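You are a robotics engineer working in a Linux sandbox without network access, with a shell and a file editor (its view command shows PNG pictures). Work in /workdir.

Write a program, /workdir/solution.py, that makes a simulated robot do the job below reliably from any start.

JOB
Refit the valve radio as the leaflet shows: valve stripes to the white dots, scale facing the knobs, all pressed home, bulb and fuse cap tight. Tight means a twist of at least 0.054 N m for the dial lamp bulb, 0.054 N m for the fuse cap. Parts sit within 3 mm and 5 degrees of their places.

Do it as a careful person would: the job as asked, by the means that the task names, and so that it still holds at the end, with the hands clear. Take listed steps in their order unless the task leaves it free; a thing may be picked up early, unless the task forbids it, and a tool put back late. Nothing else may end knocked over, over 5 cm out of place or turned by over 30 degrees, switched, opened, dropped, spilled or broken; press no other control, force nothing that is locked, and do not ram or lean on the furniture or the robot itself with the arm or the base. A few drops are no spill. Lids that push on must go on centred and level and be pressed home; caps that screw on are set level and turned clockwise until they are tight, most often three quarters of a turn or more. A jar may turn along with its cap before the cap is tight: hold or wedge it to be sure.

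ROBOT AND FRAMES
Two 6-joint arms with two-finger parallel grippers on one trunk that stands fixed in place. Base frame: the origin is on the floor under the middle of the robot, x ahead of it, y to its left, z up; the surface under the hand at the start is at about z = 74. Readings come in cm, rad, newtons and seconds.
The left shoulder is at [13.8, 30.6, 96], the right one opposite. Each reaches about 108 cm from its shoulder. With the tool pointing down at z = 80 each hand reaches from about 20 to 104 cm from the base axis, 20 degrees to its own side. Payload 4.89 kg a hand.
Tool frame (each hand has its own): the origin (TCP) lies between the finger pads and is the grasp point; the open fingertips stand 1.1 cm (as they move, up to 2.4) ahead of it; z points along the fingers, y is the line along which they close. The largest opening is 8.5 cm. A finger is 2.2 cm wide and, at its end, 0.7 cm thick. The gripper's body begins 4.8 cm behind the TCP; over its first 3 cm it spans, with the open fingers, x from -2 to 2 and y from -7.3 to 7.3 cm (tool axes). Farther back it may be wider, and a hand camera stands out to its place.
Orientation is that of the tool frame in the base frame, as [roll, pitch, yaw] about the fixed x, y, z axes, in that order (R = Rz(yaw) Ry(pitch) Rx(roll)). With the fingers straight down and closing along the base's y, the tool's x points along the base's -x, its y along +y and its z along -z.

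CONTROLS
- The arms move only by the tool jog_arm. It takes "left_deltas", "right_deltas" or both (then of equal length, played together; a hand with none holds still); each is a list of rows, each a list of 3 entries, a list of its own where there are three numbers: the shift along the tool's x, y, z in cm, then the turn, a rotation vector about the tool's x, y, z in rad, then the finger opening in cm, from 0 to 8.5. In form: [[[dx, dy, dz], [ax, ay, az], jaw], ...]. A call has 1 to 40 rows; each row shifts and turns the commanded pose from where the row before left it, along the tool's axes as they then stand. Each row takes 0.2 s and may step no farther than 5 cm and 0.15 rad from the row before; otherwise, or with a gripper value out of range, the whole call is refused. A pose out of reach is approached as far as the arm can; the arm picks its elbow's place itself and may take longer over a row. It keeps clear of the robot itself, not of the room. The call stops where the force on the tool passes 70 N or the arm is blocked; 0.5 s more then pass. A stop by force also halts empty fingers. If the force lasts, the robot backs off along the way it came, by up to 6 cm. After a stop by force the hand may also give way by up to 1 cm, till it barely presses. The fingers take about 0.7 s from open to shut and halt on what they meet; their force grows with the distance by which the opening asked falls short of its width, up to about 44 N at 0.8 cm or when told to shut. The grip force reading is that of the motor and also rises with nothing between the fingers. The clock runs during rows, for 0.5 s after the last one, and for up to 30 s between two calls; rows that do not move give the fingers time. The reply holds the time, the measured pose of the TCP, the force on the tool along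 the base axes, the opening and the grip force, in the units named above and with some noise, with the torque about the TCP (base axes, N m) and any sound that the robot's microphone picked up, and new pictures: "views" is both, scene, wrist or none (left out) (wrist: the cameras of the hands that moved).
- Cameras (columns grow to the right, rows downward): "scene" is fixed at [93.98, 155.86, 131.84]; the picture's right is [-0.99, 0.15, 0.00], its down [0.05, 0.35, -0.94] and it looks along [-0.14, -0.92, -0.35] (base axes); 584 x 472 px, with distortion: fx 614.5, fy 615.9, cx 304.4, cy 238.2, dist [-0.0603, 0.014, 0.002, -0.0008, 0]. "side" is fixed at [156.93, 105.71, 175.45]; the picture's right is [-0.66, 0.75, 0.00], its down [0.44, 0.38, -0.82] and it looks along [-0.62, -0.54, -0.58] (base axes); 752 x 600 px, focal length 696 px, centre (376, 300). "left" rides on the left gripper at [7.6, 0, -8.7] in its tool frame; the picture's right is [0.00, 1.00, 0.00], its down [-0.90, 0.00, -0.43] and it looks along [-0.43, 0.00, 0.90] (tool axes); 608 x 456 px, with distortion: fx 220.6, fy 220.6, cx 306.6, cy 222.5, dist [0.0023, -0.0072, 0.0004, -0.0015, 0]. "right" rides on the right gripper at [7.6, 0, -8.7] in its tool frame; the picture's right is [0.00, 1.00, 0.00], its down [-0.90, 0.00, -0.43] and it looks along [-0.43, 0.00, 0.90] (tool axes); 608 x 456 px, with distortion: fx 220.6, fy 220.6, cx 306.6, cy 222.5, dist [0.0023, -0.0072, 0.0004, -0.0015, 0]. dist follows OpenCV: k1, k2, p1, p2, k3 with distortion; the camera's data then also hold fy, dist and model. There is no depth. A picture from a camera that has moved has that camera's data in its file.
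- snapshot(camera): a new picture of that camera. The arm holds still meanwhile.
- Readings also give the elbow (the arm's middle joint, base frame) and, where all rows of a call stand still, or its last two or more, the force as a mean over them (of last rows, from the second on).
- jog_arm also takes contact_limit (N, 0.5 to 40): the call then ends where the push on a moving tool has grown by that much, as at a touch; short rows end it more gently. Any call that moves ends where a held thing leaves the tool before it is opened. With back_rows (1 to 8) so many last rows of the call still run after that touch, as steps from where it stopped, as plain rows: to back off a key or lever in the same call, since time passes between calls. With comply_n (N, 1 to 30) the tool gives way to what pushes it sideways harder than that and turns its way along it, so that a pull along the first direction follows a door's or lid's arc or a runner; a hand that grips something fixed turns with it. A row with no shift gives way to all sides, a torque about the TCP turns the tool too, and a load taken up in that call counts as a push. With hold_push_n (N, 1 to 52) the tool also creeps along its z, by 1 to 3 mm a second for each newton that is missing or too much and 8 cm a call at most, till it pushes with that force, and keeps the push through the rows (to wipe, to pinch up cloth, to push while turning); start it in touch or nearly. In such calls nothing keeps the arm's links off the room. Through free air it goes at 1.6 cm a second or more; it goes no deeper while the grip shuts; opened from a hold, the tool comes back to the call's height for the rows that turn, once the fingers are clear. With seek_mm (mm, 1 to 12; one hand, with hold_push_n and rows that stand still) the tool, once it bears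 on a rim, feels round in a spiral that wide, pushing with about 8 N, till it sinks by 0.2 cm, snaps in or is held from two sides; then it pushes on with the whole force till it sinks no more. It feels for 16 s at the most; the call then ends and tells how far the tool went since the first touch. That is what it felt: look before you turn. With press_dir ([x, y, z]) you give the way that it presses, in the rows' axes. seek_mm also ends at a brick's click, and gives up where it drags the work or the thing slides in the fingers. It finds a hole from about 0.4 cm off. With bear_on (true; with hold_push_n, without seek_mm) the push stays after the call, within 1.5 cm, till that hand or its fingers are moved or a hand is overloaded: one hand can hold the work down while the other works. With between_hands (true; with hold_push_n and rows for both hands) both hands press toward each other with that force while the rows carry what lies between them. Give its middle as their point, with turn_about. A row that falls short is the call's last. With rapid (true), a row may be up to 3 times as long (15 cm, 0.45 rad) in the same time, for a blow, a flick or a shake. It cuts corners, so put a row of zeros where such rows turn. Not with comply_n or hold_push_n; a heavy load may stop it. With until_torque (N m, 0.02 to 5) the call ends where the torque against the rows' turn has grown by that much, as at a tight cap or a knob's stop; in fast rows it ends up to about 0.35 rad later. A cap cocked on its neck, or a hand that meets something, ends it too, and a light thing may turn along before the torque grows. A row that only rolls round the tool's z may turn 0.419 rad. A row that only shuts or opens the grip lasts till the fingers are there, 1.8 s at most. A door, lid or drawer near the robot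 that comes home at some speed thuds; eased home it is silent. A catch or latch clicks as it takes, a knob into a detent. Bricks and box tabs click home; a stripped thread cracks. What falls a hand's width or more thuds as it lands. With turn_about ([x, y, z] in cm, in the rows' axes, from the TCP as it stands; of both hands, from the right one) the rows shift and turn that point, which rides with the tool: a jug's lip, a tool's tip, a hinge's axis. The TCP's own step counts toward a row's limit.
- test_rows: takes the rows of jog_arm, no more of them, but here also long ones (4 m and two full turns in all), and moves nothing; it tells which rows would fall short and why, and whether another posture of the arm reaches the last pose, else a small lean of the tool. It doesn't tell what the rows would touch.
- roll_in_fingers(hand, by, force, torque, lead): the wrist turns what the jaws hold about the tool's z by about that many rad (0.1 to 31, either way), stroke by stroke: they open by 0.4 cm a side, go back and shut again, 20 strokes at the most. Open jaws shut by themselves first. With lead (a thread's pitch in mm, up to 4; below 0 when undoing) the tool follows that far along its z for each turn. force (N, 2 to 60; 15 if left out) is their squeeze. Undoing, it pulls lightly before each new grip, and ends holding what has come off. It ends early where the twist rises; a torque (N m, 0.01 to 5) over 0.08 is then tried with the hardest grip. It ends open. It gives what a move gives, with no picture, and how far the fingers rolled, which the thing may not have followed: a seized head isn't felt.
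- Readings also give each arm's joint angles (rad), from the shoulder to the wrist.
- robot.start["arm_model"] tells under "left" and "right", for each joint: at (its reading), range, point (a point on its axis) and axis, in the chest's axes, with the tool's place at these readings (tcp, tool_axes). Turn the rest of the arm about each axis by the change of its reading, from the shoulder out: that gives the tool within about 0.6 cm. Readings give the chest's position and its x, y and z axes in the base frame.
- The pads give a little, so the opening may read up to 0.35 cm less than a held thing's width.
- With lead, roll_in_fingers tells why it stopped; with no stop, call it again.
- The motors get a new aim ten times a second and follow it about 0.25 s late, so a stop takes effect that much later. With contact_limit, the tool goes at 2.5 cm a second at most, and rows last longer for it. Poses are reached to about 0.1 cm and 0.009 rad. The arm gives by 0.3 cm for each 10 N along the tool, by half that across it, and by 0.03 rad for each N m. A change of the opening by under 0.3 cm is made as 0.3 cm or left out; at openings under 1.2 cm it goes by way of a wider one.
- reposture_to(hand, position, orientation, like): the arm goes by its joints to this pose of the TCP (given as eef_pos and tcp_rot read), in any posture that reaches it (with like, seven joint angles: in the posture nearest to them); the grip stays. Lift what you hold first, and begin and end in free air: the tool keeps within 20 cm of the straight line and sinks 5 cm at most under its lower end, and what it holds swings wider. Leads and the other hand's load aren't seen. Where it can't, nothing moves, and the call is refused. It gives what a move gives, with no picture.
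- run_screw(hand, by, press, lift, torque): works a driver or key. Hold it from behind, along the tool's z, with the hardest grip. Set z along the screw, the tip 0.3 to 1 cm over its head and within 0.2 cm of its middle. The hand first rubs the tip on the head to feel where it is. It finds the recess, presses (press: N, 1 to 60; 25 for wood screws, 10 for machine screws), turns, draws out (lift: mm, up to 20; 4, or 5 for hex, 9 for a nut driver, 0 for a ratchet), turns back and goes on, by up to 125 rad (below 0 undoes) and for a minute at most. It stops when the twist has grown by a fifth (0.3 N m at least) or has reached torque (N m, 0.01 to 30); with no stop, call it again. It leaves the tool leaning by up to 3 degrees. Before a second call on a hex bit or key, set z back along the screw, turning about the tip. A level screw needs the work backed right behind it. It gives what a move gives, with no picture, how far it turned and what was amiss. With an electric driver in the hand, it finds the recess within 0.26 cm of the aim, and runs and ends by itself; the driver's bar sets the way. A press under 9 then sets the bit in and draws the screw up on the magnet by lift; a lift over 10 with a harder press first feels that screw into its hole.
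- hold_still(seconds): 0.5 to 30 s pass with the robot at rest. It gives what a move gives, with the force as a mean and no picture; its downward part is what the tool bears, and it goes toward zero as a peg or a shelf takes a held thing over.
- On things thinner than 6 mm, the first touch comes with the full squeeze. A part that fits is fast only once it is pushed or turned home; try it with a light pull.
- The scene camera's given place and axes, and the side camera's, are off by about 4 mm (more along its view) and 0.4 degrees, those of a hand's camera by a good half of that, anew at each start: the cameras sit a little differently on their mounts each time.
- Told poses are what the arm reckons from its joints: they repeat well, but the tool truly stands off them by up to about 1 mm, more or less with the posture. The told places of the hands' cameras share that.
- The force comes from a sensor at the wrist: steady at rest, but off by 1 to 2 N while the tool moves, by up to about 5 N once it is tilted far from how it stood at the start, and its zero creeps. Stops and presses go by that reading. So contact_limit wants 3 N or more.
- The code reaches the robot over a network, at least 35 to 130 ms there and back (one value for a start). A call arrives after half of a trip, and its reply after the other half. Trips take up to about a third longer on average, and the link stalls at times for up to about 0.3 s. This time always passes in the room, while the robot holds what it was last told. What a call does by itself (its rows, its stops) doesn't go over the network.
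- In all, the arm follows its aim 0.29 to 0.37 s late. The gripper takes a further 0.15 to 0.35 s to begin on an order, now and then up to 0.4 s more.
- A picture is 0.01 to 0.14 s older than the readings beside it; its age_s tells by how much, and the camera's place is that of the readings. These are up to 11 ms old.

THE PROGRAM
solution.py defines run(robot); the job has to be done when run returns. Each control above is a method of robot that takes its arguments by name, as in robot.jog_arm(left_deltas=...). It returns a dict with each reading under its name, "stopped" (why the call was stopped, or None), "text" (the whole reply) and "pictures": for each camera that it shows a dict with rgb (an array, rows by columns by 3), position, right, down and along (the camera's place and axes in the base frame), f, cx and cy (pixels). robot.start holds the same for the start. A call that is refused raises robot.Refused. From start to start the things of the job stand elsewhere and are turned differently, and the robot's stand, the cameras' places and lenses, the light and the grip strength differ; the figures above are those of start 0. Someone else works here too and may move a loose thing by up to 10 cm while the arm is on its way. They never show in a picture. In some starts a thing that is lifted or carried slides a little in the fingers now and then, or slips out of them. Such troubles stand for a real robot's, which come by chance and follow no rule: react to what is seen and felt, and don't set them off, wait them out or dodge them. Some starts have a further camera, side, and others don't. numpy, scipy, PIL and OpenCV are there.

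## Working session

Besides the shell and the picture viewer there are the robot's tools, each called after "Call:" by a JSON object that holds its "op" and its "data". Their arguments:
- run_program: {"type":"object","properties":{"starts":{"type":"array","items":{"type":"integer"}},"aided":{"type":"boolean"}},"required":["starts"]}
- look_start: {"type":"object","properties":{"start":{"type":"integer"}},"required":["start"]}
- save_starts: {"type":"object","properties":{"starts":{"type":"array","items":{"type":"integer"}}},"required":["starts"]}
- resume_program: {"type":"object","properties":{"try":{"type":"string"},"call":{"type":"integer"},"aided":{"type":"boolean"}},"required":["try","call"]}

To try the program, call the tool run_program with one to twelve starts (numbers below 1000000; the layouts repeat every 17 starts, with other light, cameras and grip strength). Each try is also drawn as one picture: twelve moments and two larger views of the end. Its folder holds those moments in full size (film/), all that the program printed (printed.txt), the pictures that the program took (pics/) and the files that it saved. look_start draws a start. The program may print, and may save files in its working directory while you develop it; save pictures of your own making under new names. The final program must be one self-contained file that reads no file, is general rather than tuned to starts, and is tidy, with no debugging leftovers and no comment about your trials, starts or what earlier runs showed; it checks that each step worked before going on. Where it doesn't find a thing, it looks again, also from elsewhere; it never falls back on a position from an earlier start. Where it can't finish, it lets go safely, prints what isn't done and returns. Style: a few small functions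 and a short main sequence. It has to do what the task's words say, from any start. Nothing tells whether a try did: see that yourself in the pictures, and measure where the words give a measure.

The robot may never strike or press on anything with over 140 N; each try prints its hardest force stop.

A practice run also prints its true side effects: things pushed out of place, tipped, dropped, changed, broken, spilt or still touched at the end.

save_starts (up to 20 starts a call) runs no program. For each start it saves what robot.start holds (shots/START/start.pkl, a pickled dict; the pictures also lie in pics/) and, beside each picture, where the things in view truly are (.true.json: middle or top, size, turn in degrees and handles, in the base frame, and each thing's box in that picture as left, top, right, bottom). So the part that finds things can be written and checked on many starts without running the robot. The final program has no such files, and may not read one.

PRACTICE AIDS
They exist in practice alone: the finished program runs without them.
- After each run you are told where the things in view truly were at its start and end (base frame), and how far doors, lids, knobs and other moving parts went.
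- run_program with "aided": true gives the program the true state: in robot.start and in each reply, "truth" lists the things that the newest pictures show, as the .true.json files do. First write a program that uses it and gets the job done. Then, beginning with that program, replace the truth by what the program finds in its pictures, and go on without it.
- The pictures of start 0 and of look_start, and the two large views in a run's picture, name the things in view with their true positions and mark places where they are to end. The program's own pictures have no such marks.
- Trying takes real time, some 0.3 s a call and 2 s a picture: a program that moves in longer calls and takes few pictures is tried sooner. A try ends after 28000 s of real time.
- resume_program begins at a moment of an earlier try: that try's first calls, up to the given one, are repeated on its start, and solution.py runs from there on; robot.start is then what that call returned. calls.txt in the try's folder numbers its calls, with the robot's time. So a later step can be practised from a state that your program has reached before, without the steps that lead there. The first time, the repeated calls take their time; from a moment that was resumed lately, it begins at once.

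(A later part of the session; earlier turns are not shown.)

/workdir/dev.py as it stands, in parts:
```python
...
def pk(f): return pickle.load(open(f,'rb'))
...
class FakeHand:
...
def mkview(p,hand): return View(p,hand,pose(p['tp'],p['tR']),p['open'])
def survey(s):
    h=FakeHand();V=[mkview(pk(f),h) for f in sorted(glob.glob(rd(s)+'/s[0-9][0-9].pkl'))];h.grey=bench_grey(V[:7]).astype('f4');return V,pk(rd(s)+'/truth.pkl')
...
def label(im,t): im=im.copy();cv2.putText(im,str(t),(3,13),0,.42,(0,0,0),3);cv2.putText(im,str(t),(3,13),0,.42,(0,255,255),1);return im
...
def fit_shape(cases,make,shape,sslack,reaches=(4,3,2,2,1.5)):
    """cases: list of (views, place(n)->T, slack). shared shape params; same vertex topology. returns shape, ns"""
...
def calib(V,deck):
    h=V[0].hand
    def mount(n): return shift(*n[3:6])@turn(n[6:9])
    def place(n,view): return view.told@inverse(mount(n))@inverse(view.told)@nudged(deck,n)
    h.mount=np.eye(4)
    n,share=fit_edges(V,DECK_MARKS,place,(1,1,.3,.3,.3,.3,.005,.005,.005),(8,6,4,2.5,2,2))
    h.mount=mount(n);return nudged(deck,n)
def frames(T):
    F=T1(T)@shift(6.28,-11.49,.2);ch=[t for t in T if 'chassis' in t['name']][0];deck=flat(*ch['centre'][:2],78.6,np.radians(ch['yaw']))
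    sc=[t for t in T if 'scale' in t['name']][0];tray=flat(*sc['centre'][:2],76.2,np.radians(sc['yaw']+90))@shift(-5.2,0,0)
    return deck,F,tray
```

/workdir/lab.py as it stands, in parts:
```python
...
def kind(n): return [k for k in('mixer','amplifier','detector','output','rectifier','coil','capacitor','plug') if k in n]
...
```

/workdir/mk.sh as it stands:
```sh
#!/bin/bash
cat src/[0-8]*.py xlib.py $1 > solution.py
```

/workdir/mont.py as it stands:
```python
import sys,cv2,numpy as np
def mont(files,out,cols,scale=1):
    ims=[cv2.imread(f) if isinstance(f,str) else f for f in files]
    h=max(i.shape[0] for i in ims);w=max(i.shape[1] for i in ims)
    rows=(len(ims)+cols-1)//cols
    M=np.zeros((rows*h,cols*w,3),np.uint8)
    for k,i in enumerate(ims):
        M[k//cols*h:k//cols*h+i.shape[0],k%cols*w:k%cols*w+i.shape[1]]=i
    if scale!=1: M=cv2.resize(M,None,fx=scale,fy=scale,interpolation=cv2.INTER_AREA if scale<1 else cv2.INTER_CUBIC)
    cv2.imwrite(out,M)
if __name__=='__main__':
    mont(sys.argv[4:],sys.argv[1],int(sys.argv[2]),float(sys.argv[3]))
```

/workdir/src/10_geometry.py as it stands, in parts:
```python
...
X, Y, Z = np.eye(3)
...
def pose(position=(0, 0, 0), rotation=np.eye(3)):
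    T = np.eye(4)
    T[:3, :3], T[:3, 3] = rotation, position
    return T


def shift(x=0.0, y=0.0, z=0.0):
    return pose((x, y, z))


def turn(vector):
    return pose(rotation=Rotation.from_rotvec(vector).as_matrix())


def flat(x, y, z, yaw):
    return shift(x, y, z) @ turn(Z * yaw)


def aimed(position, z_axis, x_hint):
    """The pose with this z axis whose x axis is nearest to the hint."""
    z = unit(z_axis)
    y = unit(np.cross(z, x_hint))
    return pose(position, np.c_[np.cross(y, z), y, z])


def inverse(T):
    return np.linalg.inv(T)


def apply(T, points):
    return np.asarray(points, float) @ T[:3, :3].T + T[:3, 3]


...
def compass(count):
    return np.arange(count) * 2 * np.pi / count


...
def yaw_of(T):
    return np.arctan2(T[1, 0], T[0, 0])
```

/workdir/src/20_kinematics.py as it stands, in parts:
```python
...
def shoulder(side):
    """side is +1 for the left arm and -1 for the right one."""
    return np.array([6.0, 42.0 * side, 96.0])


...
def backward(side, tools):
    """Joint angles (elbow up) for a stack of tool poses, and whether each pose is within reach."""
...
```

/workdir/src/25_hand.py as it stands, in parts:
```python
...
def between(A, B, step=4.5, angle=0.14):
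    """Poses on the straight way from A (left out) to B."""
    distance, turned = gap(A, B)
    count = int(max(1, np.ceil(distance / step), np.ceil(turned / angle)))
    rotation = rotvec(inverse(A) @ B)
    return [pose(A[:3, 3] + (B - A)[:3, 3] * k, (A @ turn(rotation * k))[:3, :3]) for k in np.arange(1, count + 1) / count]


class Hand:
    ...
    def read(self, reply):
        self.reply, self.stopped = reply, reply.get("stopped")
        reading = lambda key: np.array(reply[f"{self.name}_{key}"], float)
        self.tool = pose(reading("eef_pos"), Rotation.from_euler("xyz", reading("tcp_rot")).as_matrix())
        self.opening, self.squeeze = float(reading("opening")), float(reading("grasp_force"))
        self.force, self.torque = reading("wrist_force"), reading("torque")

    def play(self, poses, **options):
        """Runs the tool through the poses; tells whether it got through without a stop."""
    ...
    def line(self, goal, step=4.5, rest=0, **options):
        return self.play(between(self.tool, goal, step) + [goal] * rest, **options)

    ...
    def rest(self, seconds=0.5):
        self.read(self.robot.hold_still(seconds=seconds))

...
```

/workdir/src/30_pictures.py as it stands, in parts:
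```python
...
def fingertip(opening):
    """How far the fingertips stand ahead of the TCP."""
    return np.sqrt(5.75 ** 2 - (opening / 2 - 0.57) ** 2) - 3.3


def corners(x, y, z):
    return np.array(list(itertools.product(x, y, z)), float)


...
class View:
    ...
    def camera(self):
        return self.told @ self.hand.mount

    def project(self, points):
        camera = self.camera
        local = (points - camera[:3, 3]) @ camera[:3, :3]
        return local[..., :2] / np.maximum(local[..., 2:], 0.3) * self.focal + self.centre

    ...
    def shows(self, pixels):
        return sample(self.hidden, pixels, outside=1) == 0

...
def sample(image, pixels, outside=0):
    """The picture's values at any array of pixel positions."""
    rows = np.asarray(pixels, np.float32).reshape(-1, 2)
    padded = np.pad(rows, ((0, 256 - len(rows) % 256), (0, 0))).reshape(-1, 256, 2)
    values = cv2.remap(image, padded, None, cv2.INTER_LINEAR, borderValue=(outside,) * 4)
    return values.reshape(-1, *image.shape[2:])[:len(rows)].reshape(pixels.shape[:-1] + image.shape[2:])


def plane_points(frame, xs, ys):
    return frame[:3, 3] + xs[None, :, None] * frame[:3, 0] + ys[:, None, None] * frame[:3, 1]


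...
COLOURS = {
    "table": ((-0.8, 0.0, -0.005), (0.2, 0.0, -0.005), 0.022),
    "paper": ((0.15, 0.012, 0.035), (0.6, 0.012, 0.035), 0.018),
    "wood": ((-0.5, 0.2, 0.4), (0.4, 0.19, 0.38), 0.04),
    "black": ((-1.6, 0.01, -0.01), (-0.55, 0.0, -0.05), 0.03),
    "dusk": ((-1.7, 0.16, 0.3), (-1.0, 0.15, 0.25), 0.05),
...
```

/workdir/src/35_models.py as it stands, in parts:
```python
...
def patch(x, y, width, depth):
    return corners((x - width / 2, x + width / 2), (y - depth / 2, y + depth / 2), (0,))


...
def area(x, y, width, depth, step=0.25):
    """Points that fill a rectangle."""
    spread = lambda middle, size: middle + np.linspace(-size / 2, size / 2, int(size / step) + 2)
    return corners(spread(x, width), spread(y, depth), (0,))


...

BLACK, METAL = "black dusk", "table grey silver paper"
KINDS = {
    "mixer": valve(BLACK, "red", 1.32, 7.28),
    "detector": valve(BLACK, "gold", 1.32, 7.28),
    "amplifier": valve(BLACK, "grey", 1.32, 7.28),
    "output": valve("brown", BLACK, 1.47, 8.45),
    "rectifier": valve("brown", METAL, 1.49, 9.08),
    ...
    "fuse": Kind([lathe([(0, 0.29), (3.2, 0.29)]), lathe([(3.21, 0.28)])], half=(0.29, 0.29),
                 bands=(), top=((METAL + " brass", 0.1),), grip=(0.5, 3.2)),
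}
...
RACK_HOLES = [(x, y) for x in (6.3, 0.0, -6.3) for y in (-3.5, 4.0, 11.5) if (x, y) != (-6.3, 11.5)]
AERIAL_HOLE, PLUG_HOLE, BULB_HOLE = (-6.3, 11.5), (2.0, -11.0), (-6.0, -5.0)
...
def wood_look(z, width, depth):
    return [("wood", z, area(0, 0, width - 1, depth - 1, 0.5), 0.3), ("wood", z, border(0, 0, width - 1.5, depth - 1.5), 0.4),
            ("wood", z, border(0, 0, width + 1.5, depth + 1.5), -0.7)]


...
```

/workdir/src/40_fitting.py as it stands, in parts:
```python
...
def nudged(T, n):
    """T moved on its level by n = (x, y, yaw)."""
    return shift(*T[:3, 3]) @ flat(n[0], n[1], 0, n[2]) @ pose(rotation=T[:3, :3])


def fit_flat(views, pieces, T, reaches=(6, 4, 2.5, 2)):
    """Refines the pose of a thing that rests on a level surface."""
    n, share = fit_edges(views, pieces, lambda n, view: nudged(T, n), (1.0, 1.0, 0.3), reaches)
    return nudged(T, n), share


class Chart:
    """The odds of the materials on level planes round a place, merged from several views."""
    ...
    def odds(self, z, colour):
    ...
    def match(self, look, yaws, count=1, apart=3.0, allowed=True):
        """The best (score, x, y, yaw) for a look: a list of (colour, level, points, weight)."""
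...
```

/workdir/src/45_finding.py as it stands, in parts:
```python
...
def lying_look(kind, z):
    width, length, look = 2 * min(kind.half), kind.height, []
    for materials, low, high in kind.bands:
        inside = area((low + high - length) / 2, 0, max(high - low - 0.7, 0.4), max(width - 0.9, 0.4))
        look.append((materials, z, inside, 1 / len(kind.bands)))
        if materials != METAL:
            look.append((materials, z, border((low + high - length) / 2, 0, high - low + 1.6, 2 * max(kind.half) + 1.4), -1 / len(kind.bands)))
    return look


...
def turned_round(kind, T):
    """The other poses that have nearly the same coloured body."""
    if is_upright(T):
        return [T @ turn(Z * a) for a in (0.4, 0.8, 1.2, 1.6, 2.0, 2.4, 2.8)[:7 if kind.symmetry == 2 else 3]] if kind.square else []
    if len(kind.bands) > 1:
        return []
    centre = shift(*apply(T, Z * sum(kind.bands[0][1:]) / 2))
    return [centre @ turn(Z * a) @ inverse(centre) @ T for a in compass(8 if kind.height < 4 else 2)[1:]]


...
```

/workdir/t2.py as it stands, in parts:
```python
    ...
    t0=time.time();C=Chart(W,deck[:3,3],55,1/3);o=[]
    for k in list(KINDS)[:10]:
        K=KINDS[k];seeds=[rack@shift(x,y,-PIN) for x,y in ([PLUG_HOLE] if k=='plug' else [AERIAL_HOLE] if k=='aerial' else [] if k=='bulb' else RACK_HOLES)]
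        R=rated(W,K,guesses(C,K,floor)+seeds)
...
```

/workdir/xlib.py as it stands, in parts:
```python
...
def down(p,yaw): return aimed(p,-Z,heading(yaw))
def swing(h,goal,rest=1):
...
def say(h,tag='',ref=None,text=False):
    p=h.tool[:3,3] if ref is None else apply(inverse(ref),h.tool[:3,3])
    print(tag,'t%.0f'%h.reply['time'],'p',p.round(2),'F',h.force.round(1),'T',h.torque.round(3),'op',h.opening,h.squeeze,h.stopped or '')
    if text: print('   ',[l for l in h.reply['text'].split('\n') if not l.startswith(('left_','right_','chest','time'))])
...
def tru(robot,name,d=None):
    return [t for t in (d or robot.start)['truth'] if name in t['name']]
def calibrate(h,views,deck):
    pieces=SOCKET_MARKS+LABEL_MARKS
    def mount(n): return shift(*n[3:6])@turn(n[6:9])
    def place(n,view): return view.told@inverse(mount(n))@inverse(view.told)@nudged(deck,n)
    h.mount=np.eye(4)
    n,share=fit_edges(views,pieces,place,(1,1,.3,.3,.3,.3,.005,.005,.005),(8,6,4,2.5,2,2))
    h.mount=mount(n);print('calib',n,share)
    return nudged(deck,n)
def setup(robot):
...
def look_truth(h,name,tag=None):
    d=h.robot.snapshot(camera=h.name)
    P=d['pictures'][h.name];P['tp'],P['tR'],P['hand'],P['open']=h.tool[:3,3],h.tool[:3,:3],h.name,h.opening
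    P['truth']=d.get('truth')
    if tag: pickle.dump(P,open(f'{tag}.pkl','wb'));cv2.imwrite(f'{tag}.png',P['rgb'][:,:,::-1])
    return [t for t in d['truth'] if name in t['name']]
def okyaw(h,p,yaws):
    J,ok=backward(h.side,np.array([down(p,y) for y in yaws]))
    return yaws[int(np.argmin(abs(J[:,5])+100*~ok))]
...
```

View /workdir/v/b.png

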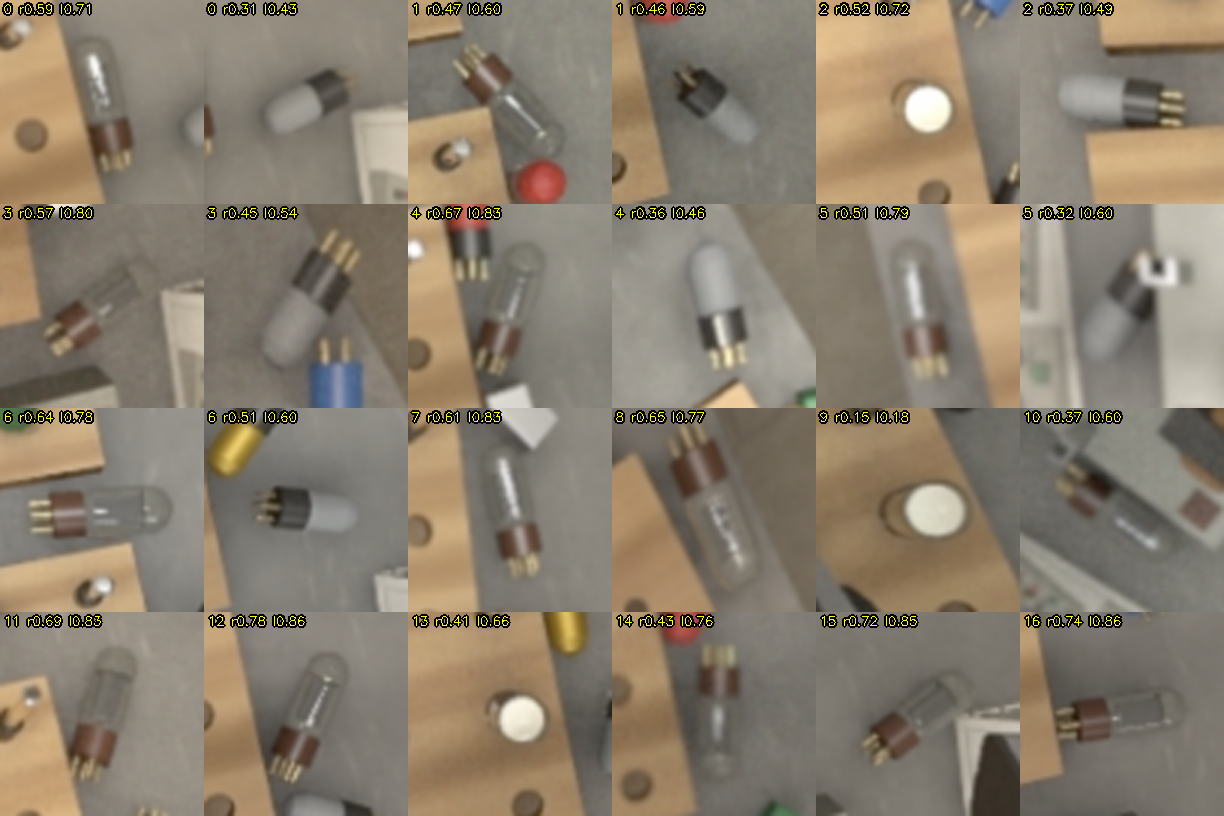

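```bash
cd /workdir; python3 - <<'E'
p='src/30_pictures.py';s=open(p).read()
s=s.replace('"table": ((-0.8, 0.0, -0.005)','"table": ((-0.5, 0.0, -0.005)').replace('"black": ((-1.6, 0.01, -0.01), (-0.55, 0.0, -0.05), 0.03)','"black": ((-1.6, 0.02, 0.01), (-0.6, 0.01, -0.02), 0.04)')
open(p,'w').write(s)
p='src/35_models.py';s=open(p).read()
s=s.replace('"table grey silver paper"','"table grey silver paper brass"').replace('METAL + " brass"','METAL')
open(p,'w').write(s)
p='src/45_finding.py';s=open(p).read()
s=s.replace('''-1 / len(kind.bands)))
    return look
''','''-1 / len(kind.bands)))
    return look + [("brass gold wood", z, area(0.6 - length / 2, 0, 0.6, 1.4), 0.25 * bool(kind.pins))]
''')
s=s.replace('''    if len(kind.bands) > 1:
        return []
''','''    if len(kind.bands) > 1 and kind.bands[1][0] != METAL:
        return []
''').replace("compass(8 if kind.height < 4 else 2)[1:]]","compass(8 if kind.bands[0][2] < 5 else 2)[1:]]")
open(p,'w').write(s)
p='t2.py';s=open(p).read()
s=s.replace("[PLUG_HOLE] if k=='plug'","[PLUG_HOLE]+RACK_HOLES if k=='plug'")
s=s.replace("    for k in list(KINDS)[:10]:","    taken=[]\n    for k in ('capacitor','plug','mixer','detector','coil can','output','amplifier','rectifier','bulb','aerial'):")
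s=s.replace("        lab=","""        keep=[]
        for r,G in R:
            ax=apply(G,np.outer(np.linspace(1,K.height-.7,6),Z))
            if all(np.linalg.norm(ax[:,None,:2]-a[:,:2],axis=2).min()>1.2 for a in taken):
                keep.append((r,G))
                if len(keep)<=1+(k=='coil can'): taken.append(ax)
        R=keep
        lab=""")
open(p,'w').write(s)
E
export OMP_NUM_THREADS=1; (python3 t2.py 0 1 2 3 4 5 6 7 8 > /tmp/a & python3 t2.py 9 10 11 12 13 14 15 16 > /tmp/b; wait); cat /tmp/a /tmp/b
```

```text
0 cap:68* plu:76^ mix:64*,14^,4 det:50* coi:76*,72*,25 out:80*,18,7 amp:41* rec:61*,9^,8^ bul:79 aer:31^,23^ 9s
1 cap:91* plu:85* mix:38*^,13^,7 det:41*^,14^,7 coi:70*,69*,23 out:77*,18^,4 amp:56*,24,14^ rec:50*,10^,9^ bul:83,5 aer:33,31^,22 9s
2 cap:87*,84^,42^ plu:86*,18^,6 mix:65*,13^,13^ det:65*,13^ coi:75*,71*^,17^,16 out:79*,20^ amp:44*,18^,13^ rec:67*^,9^,9^ bul:77 aer:46^,20^,19 9s
3 cap:93*,43^,5^ plu:69* mix:66*,8^,5 det:60* coi:73*^,64*,33,22^ out:75*,25 amp:53*,29 rec:53*,5^ bul:67 aer:35,27^,24^ 9s
4 cap:80*,16^ plu:75* mix:54*,14^,7^ det:83*^,7^,6 coi:71*,59*,25,15^ out:67*,20 amp:45*,13,7^ rec:46*,9^,8 bul:84,28 aer:35^,20^,9^ 9s
5 cap:89*,27^ plu:61* mix:56*,4 det:37*,4,0^ coi:73*,58,35^ out:37*,16 amp:34* rec:43,18^,5 bul:72^ aer:25^,19,12^ 8s
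6 cap:94*,23^,5^ plu:70* mix:53*,17^,2^ det:54*,2^ coi:87*,58* out:58*^,19,14^ amp:69*,18,2^ rec:44*,13,10 bul:67 aer:46^,27,26 8s
7 cap:92*,28^,8^ plu:66* mix:69*,11^,7^ det:60*,4^ coi:61*,39*,32^,17 out:69*,19 amp:35*,24^,6^ rec:53*,10^ bul:39 aer:35^,19^ 9s
8 cap:86* plu:84* mix:49*,17^ det:86*^ coi:76*,61*,12^ out:70*,17,2 amp:48*,12 rec:65*,11^,9^ bul:81,24,24 aer:27^,20^,11 8s
9 cap:79*,66^,18^ plu:74^,12,11 mix:71* det:55* coi:75*,72*,23^,21^ out:64*,14^,2 amp:21*^,18,4^ rec:29*^,15^ bul:81 aer:26^,18^,17 8s
10 cap:82*,23^ plu:83* mix:62*,11^,5^ det:36* coi:86*,67*,13 out:44*^,17,4 amp:30*,13,11^ rec:24*,9,5^ bul:80 aer:29,22^,17^ 8s
11 cap:92*,7^,2^ plu:79* mix:47*,15^,6^ det:24 coi:69*,57*,32,23^ out:76*,17 amp:37*,13,3^ rec:72*,7^ bul:76 aer:26^,24^ 9s
12 cap:73*^,4^ plu:96*^,13,6 mix:68*,18^,5 det:82*^,15,9 coi:77*,65*,19 out:62*,26 amp:66*,22,13^ rec:64*,15^,8^ bul:92 aer:43^,29,24^ 8s
13 cap:93*,77^,6^ plu:80* mix:60*,19^,5 det:43*,6,3^ coi:87*,62*,23 out:48*,22^ amp:53*,26,23^ rec:58*^,5^ bul:89 aer:47^,37^,12^ 9s
14 cap:94*,6^ plu:75* mix:42*,13^,13^ det:52*,13^,4 coi:82*,74*,9 out:47*,25 amp:43*,17,13^ rec:36*,5^ bul:78 aer:25^,16^,7 9s
15 cap:84*,70^,7^ plu:86* mix:83*^,13^,7 det:65*,8,6^ coi:73*,73*,18^ out:77*,26,13 amp:63*^,12,9^ rec:51*,11^,7^ bul:39 aer:39^,23^ 9s
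16 cap:83* plu:84*,10 mix:69*,6^,5 det:63*,6^ coi:75*,65*,22 out:79*,25,14^ amp:50*,20,9^ rec:71*,9^,7^ bul:78^ aer:41^,26^,10^ 9s
```

```bash
cd /workdir; ls runs/01[1-5]*/g*.pkl; cat > o6.py <<'E'
from dev import *
d=sorted(glob.glob('runs/*/g0.pkl'))[-1][:-6];h=FakeHand();ims=[]
for k in range(7):
    p=pk(f'{d}g{k}.pkl');v=mkview(p,h);T,w=p['other'];e=apply(inverse(T),v.camera[:3,3]);print(k,w,e)
    if abs(e[0])>abs(e[1]) and k in(1,2,3,5):
        # plane x = near face of the finger
        F=T@pose((1.1*np.sign(e[0]),0,0),np.c_[Y,Z,X]);ys=np.arange(0,8.5,.02);zs=np.arange(-9,3.5,.02)
        im=(255*(sample(v.rgb,v.project(plane_points(F,ys,zs)))/255)**.5).astype('u1')[:,:,::-1].copy()
        for a in range(9): cv2.line(im,(a*50,0),(a*50,8),(0,255,0));im[::50,a*50:a*50+2]=(0,255,0);im[1::50,a*50:a*50+2]=(0,255,0)
        ims.append(label(im,f'{k} w{w}'))
mont(ims,'v/b.png',3)
E
python3 o6.py
```

```text
runs/015_start12/g0.pkl
runs/015_start12/g1.pkl
runs/015_start12/g2.pkl
runs/015_start12/g3.pkl
runs/015_start12/g4.pkl
runs/015_start12/g5.pkl
runs/015_start12/g6.pkl
0 8.51 [ -7.956 -27.393 -12.774]
1 3.4 [ -8.056 -27.423 -12.784]
2 3.4 [-27.481   7.929 -12.766]
3 8.51 [-27.205   8.066 -12.941]
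4 0.0 [-27.555   7.978 -12.608]
5 3.4 [ 27.349  -8.261 -12.851]
6 6.01 [ 27.374  -7.87  -12.722]
```

View /workdir/v/b.png

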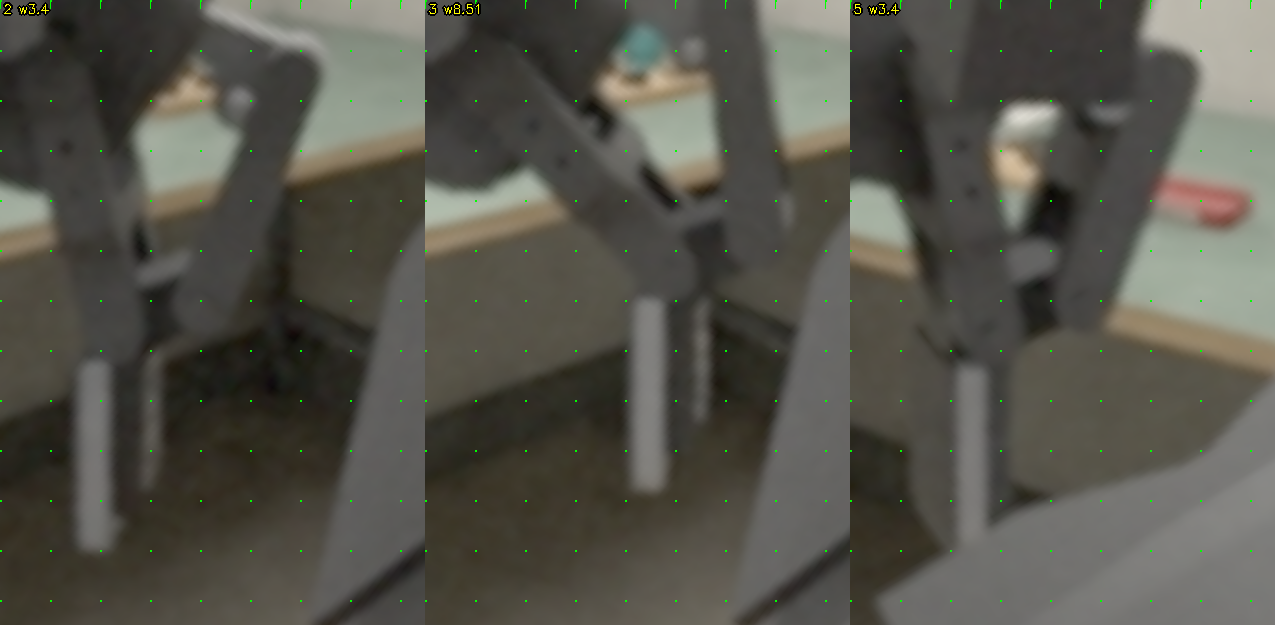

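```bash
cd /workdir
cat > o7.py <<'E'
from dev import *
cases=[];ims=[]
for s in (0,1,3,4,12,8,6,10):
    V,T=survey(s);deck,rack,tray=frames(T);deck=calib(V[:12],deck);W=V[:7]+V[12:]
    rack,_=fit_flat(W,RACK_MARKS,rack);C=Chart(V[:7]+V[12:14],(rack@shift(-22,0,0))[:3,3],25,1/3)
    P=apply(inverse(rack),plane_points(np.eye(4),C.xs,C.ys))
    m=C.match(wood_look(76.2,15.2,28),compass(90),1,12,P[...,0]<-15)[0];G=flat(m[1],m[2],76.2,m[3])
    if G[:3,0]@rack[:3,0]<0:G=G@turn(Z*np.pi)
    cases.append((W,(lambda G:lambda n:nudged(G,n))(G),(1,1,.1),rack,C,s))
mk=lambda s:[patch(0,0,s[0],s[1])+[0,0,s[2]]]
sh,ns=fit_shape([c[:3] for c in cases],mk,[15.2,28,0],[1,1,1],(6,4,3,2,2));print(sh)
for c,n in zip(cases,ns):
    G=c[1](n);D=inverse(c[3])@G;print(c[5],D[:3,3],np.degrees(yaw_of(D)).round(1));C=c[4];row=[]
    for z in (78,80,82,84,86):
        o=1-C.odds(z,'wood table black dusk');P=apply(inverse(G),plane_points(np.eye(4),C.xs,C.ys));mask=((o>.75)&(abs(P[...,0])<7.5)&(abs(P[...,1])<14)).astype('u1')
        cs=[cv2.minEnclosingCircle(k) for k in cv2.findContours(mask,0,1)[0]]
        if c[5] in(0,4):print('  ',z,[(P[int(k[0][1]),int(k[0][0]),:2].round(1).tolist(),round(k[1]/3,1)) for k in cs if k[1]>1])
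    if c[5] in (0,3,12):
        p=apply(G,(2.5,0,4));vs=[v for v in c[0] if v.shows(v.project(p)[None])[0]];vs.sort(key=lambda v:np.linalg.norm(v.camera[:3,3]-p)/ (np.hypot(*(v.camera[:3,3]-p)[:2])+1))
        v=vs[0];F=G@pose((2.5,0,0),np.c_[Y,Z,X]);im=(255*(sample(v.rgb,v.project(plane_points(F,np.arange(-15,15,.04),np.arange(12,-2,-.04))))/255)**.7).astype('u1')[:,:,::-1].copy();im[::25,::25]=(255,255,0);ims.append(im)
mont(ims[:2],'v/b.png',2)
E
python3 o7.py
```

```text
[15.024 27.997 -0.054]
0 [-21.502   0.501  -0.2  ] 0.0
   78 [([-3.8, -11.3], 1.1), ([-3.8, -5.7], 1.1), ([3.5, -9.2], 1.8), ([-3.8, -0.0], 1.2), ([-4.0, 5.4], 1.2), ([3.3, -0.0], 1.9), ([-6.4, 0.7], 12.8), ([-3.8, 10.8], 1.3), ([3.5, 9.2], 1.9)]
   80 [([-3.1, -10.6], 0.9), ([-3.1, -5.4], 1.0), ([4.2, -9.0], 1.9), ([-3.3, -0.0], 0.9), ([-3.1, 5.4], 1.1), ([4.2, -0.0], 1.8), ([-3.1, 10.6], 1.1), ([4.2, 8.9], 1.7)]
   82 [([-1.4, -11.3], 0.5), ([4.9, -8.8], 1.6), ([4.7, -0.0], 1.5), ([-1.7, 10.6], 1.0), ([4.9, 8.7], 1.6)]
   84 [([5.4, -8.3], 0.3), ([-7.1, 7.5], 1.4), ([5.4, -0.3], 1.2), ([-0.7, 10.1], 0.9), ([5.4, 8.2], 1.2)]
   86 [([-6.2, -13.7], 1.0), ([-5.7, 0.9], 1.5), ([6.8, -9.2], 0.6), ([-3.8, 6.1], 0.5), ([-5.9, 7.8], 2.4), ([6.3, -0.3], 0.4), ([-1.9, 10.8], 0.5), ([6.1, 8.9], 1.3)]
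1 [-21.494   0.502  -0.2  ] -0.0
3 [-20.557   0.719  -0.2  ] 1.0
4 [-21.499   0.503  -0.2  ] -0.0
   78 [([-6.2, -12.3], 0.7), ([-3.8, -11.3], 1.1), ([-6.4, -5.9], 0.7), ([-3.8, -5.7], 1.1), ([3.5, -9.2], 1.9), ([-3.8, -0.0], 1.1), ([-4.0, 5.4], 1.2), ([3.3, -0.0], 1.9), ([-6.4, 4.9], 8.4), ([-3.8, 10.8], 1.3), ([3.5, 9.2], 1.8)]
   80 [([-3.1, -10.6], 0.9), ([-3.1, -5.5], 0.8), ([4.2, -9.0], 1.9), ([-3.3, -0.0], 0.9), ([-2.9, 5.2], 1.0), ([4.2, -0.0], 1.8), ([-3.1, 10.6], 1.1), ([4.2, 8.9], 1.7)]
   82 [([-1.4, -11.3], 0.7), ([5.2, -9.0], 1.6), ([-6.6, 7.5], 0.5), ([4.9, -0.3], 1.4), ([-1.9, 10.3], 1.1), ([4.9, 8.7], 1.6)]
   84 [([5.2, -8.5], 0.3), ([-6.2, 3.7], 0.7), ([-7.3, 7.3], 1.4), ([-5.2, 6.6], 0.7), ([5.4, -0.3], 1.1), ([-0.5, 9.9], 0.7), ([5.4, 8.2], 1.1)]
   86 [([6.6, -9.5], 0.7), ([-5.0, 4.0], 0.5), ([-6.4, 7.7], 2.0), ([-0.0, 12.2], 1.9), ([6.6, 7.5], 0.5), ([5.9, 8.7], 1.3), ([6.6, 12.2], 0.7)]
12 [-21.505   0.504  -0.2  ] -0.1
8 [-21.521   0.528  -0.2  ] -0.1
6 [-21.527   0.495  -0.2  ] 0.0
10 [-21.443   0.493  -0.2  ] -0.1
```

View /workdir/v/b.png

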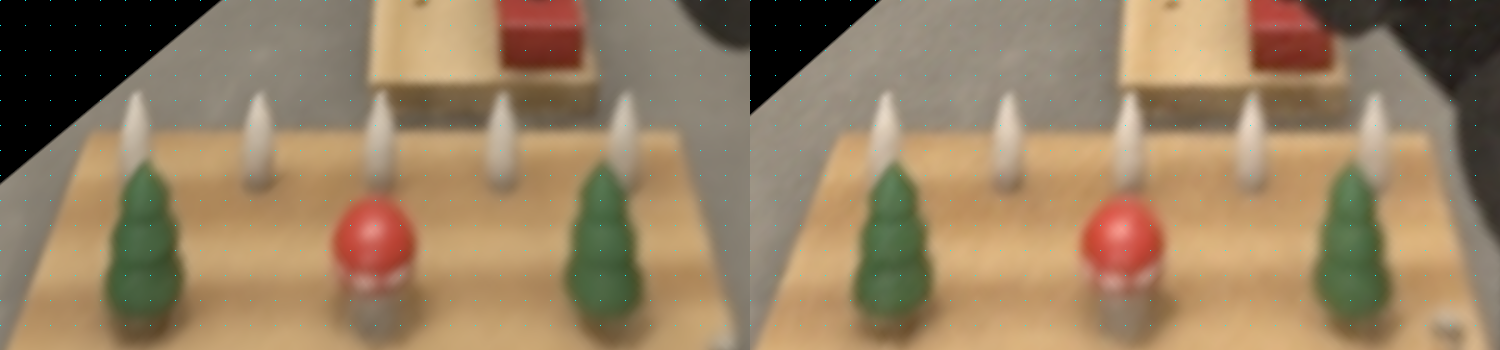

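```bash
cd /workdir; sed -i 's/pieces=SOCKET_MARKS+LABEL_MARKS/pieces=DECK_MARKS/' xlib.py; python3 - <<'E'
from dev import *
L=pk('labels.pkl')
for s in (2,6):
    V,T=survey(s);deck,rack,tray=frames(T)
    for l in L:
        if l[0]==s: D=inverse(rack)@l[3];c=apply(inverse(rack),l[2]['centre']);print(s,l[1],c.round(1),D[:3,2].round(2),'r',np.hypot(*(np.array(l[2]['centre'])-shoulder(1))[:2]).round())
E
cat > ex6.py <<'E'
def run(robot):
    h,deck=setup(robot)
    yaw=okyaw(h,apply(deck,(10,-15,0)),[yaw_of(deck),yaw_of(deck)+np.pi])
    h.jaw=3
    for depth in (.3,1.0,2.0,3.3):
        g=down(apply(deck,(12,-11.25-1.5-2.0,fingertip(3)-depth)),yaw)
        if depth==.3: swing(h,shift(0,0,8)@g,1)
        h.line(g,step=2,rest=1)
        h.line(shift(*(deck[:3,1]*1.8))@g,step=.06,contact_limit=3);h.rest()
        p=apply(inverse(deck),h.tool[:3,3]);print('depth',depth,'thick',round(-11.25-p[1]-h.opening/2,2),'F',(h.force@deck[:3,:3]).round(1),h.opening)
        h.line(g,step=2)
    h.line(shift(0,0,16)@h.tool)
    a=tru(robot,'aerial')[0];rack=flat(*a['centre'][:2],76.4,np.radians(a['yaw']-90))@shift(6.28,-11.49,0)
    t=tru(robot,'amplifier')[0];c=np.array(t['centre']);print('before',apply(inverse(rack),c),t)
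    out=rack[:3,1]*np.sign(rack[:3,1]@(c-shoulder(1)));side=-rack[:3,0]
    base=c+rack[:3,1]*1.3;base[2]=76.84
    h.jaw=0
    for tilt in (0,.3,.5,.7):
        z=-Z*np.cos(tilt)+out*np.sin(tilt);g=aimed(base,z,out+Z*1e-3)
        low=apply(pose(rotation=g[:3,:3]),corners((-1.1,1.1),(0,),(fingertip(0),)));low=low[low[:,2].argmin()] if tilt else low.mean(0)
        g=shift(*(-low-.45*side))@g
        if backward(1,np.array([g,shift(0,0,6)@g]))[1].all():break
    print('tilt',tilt)
    swing(h,shift(0,0,12)@g);h.line(shift(0,0,4)@g,rest=1);look_truth(h,'','n0');h.line(shift(0,0,.3)@g,step=2,rest=1)
    h.line(shift(0,0,-.3)@g,step=.06,contact_limit=3);say(h,'touch',rack);g0=h.tool
    d=(-Z@h.tool[:3,:3]).tolist()
    h.play([h.tool]*4+between(h.tool,shift(*(side*1.9))@h.tool,.15)+[shift(*(side*1.9))@h.tool]*3,hold_push_n=3,press_dir=d);say(h,'rolled',rack,True)
    h.line(shift(0,0,.6)@h.tool,step=.2);h.line(shift(0,0,4)@h.tool,rest=1)
    for k in (1,2):
        t=look_truth(h,'amplifier',f'n{k}')[0];print('after',apply(inverse(rack),t['centre']),t);h.rest(3)
E
./mk.sh ex6.py
```

```text
2 rectifier [-0.1 11.5  3.2] [0. 0. 1.] r 92.0
2 output [ 14.2 -16.   -0.9] [ 0.38 -0.92  0.  ] r 64.0
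2 detector [15.6 -9.3 -1. ] [ 0.39 -0.92 -0.03] r 67.0
2 amplifier [-11.  -12.9  -1. ] [-0.13 -0.99 -0.03] r 88.0
2 mixer [ 9.2 16.4 -1. ] [ 0.87 -0.5  -0.03] r 89.0
2 coil [-6.3 -3.5  2.1] [0. 0. 1.] r 88.0
2 coil [ -0.4 -17.7  -0.9] [ 0.9  -0.44  0.  ] r 76.0
2 capacitor [-6.6 18.8 -0.9] [-0.67  0.74  0.  ] r 102.0
2 plug [21.9 -7.  -1.4] [-0.25 -0.97  0.  ] r 64.0
6 rectifier [-11.4  13.8  -0.9] [0.1  0.99 0.  ] r 103.0
6 output [-6.3  4.   2.9] [0. 0. 1.] r 93.0
6 detector [-2.  18.7 -1. ] [ 0.69 -0.73 -0.03] r 99.0
6 amplifier [ 4.2 21.7 -1. ] [ 0.31  0.95 -0.03] r 97.0
6 mixer [-11.2 -11.9  -1. ] [ 0.36  0.93 -0.03] r 89.0
6 coil [12.1 -8.  -0.9] [0.32 0.95 0.  ] r 71.0
6 coil [  2.1 -16.5  -0.9] [1.   0.01 0.  ] r 75.0
6 capacitor [ 22.8 -14.2  -0.9] [0.67 0.74 0.  ] r 58.0
6 plug [11.   6.5 -1.4] [-0.26 -0.97  0.  ] r 81.0
```

Call:
{"op": "run_program", "data": {"starts": [2], "aided": true}}

```text
start 2: the program ran to its end; ended at 71 s after 37 calls; force stops 0; side effects: none; picture: runs/016_start2/film.png
truly, at the start (base frame, cm): radio chassis middle [73.4, 28.5, 78.8], turned -135.0 degrees; mains fuse middle [40.5, 15.7, 76.4], turned -140.0 degrees; tuning scale middle [38.9, 7.9, 81.2], turned 130.0 degrees; rectifier valve middle [98.3, 46.7, 79.6], turned -45.0 degrees; output valve middle [68.8, 56.1, 75.5], turned -23.0 degrees; detector valve middle [72.5, 50.3, 75.4], turned 98.0 degrees; amplifier valve middle [88.8, 71.7, 75.4], turned -156.0 degrees; mixer valve middle [95.2, 36.7, 75.4], turned 144.0 degrees; square coil can middle [92.1, 61.7, 78.5], turned -45.0 degrees; square coil can middle [77.9, 67.6, 75.5], turned 109.0 degrees; smoothing capacitor middle [108.1, 46.1, 75.5], turned -3.0 degrees;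 voltage plug middle [69.7, 44.3, 75.0], turned -61.0 degrees; telescopic aerial middle [102.7, 51.1, 80.1], turned -45.0 degrees; round screening can middle [55.0, 6.3, 79.5], turned -140.0 degrees; round screening can middle [50.2, 2.3, 79.5], turned -140.0 degrees; control knob middle [51.0, 10.8, 77.1], turned -140.0 degrees
truly, at the end (base frame, cm): radio chassis middle [73.4, 28.5, 78.8], turned -135.0 degrees; tuning scale middle [38.9, 7.9, 81.2], turned 130.0 degrees; rectifier valve middle [98.3, 46.7, 79.6], turned -45.0 degrees; output valve middle [68.8, 56.1, 75.5], turned -23.0 degrees; detector valve middle [72.5, 50.3, 75.4], turned 98.0 degrees; amplifier valve middle [89.5, 72.5, 75.4], turned 37.0 degrees; mixer valve middle [95.2, 36.7, 75.4], turned 144.0 degrees; square coil can middle [92.1, 61.7, 78.5], turned -45.0 degrees; square coil can middle [77.9, 67.6, 75.5], turned 109.0 degrees; smoothing capacitor middle [108.1, 46.1, 75.5], turned -3.0 degrees; voltage plug middle [69.7, 44.3, 75.0], turned -61.0 degrees; telescopic aerial middle [102.7, 51.1, 80.1], turned -45.0 degrees; round screening can middle [55.0, 6.3, 79.5], turned -140.0 degrees; round screening can middle [50.2, 2.3, 79.5], turned -140.0 degrees; control knob middle [51.0, 10.8, 77.1], turned -140.0 degrees; control knob middle [46.8, 7.3, 77.1], turned -140.0 degrees
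calib [-0.06  -0.037  0.    -0.04  -0.012  0.251 -0.006 -0.    -0.   ] 0.9300578034682081
deck [73.34  28.463 78.6  ] -134.99130770272984 {'name': 'radio chassis', 'centre': [73.4, 28.5, 78.8], 'size': [35.0, 22.5, 9.6], 'yaw': -135.0, 'tilt': 0, 'foot_top_z': [74.0, 83.6]}
depth 0.3 thick 0.44 F [ 0.1 -2.2  0.1] 3.0
depth 1.0 thick 1.28 F [ 0.3 -0.7  0.2] 3.0
depth 2.0 thick 1.34 F [ 0.4 -1.3  0. ] 3.0
depth 3.3 thick 1.41 F [-0.1 -1.1  0.3] 3.0
before [-11.018 -12.905  -1.   ] {'name': 'amplifier valve', 'centre': [88.8, 71.7, 75.4], 'size': [2.9, 2.9, 7.3], 'yaw': -156.0, 'tilt': 92, 'foot_top_z': [73.6, 77.2]}
tilt 0
touch t57 p [-10.59 -11.66   2.82] F [ 0.3 -0.1  1. ] T [ 0.   -0.02  0.  ] op 0.0 34.4 stopped in row 11 (left hand): the force on the tool changed by as much as was asked; the commanded pose now lies on the row's line, as far along as the tool got
rolled t62 p [-12.59 -11.63   2.84] F [ 1.4 -1.6  4. ] T [0.02 0.   0.  ] op 0.0 34.3 
    ["left joints allow a turn about the tool's z of: [4.887, -1.047]"]
after [-12.078 -12.976  -1.   ] {'name': 'amplifier valve', 'centre': [89.5, 72.5, 75.4], 'size': [2.9, 2.9, 7.3], 'yaw': 37.0, 'tilt': 92, 'foot_top_z': [73.3, 77.5]}
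after [-12.078 -12.976  -1.   ] {'name': 'amplifier valve', 'centre': [89.5, 72.5, 75.4], 'size': [2.9, 2.9, 7.3], 'yaw': 37.0, 'tilt': 92, 'foot_top_z': [73.3, 77.5]}
```

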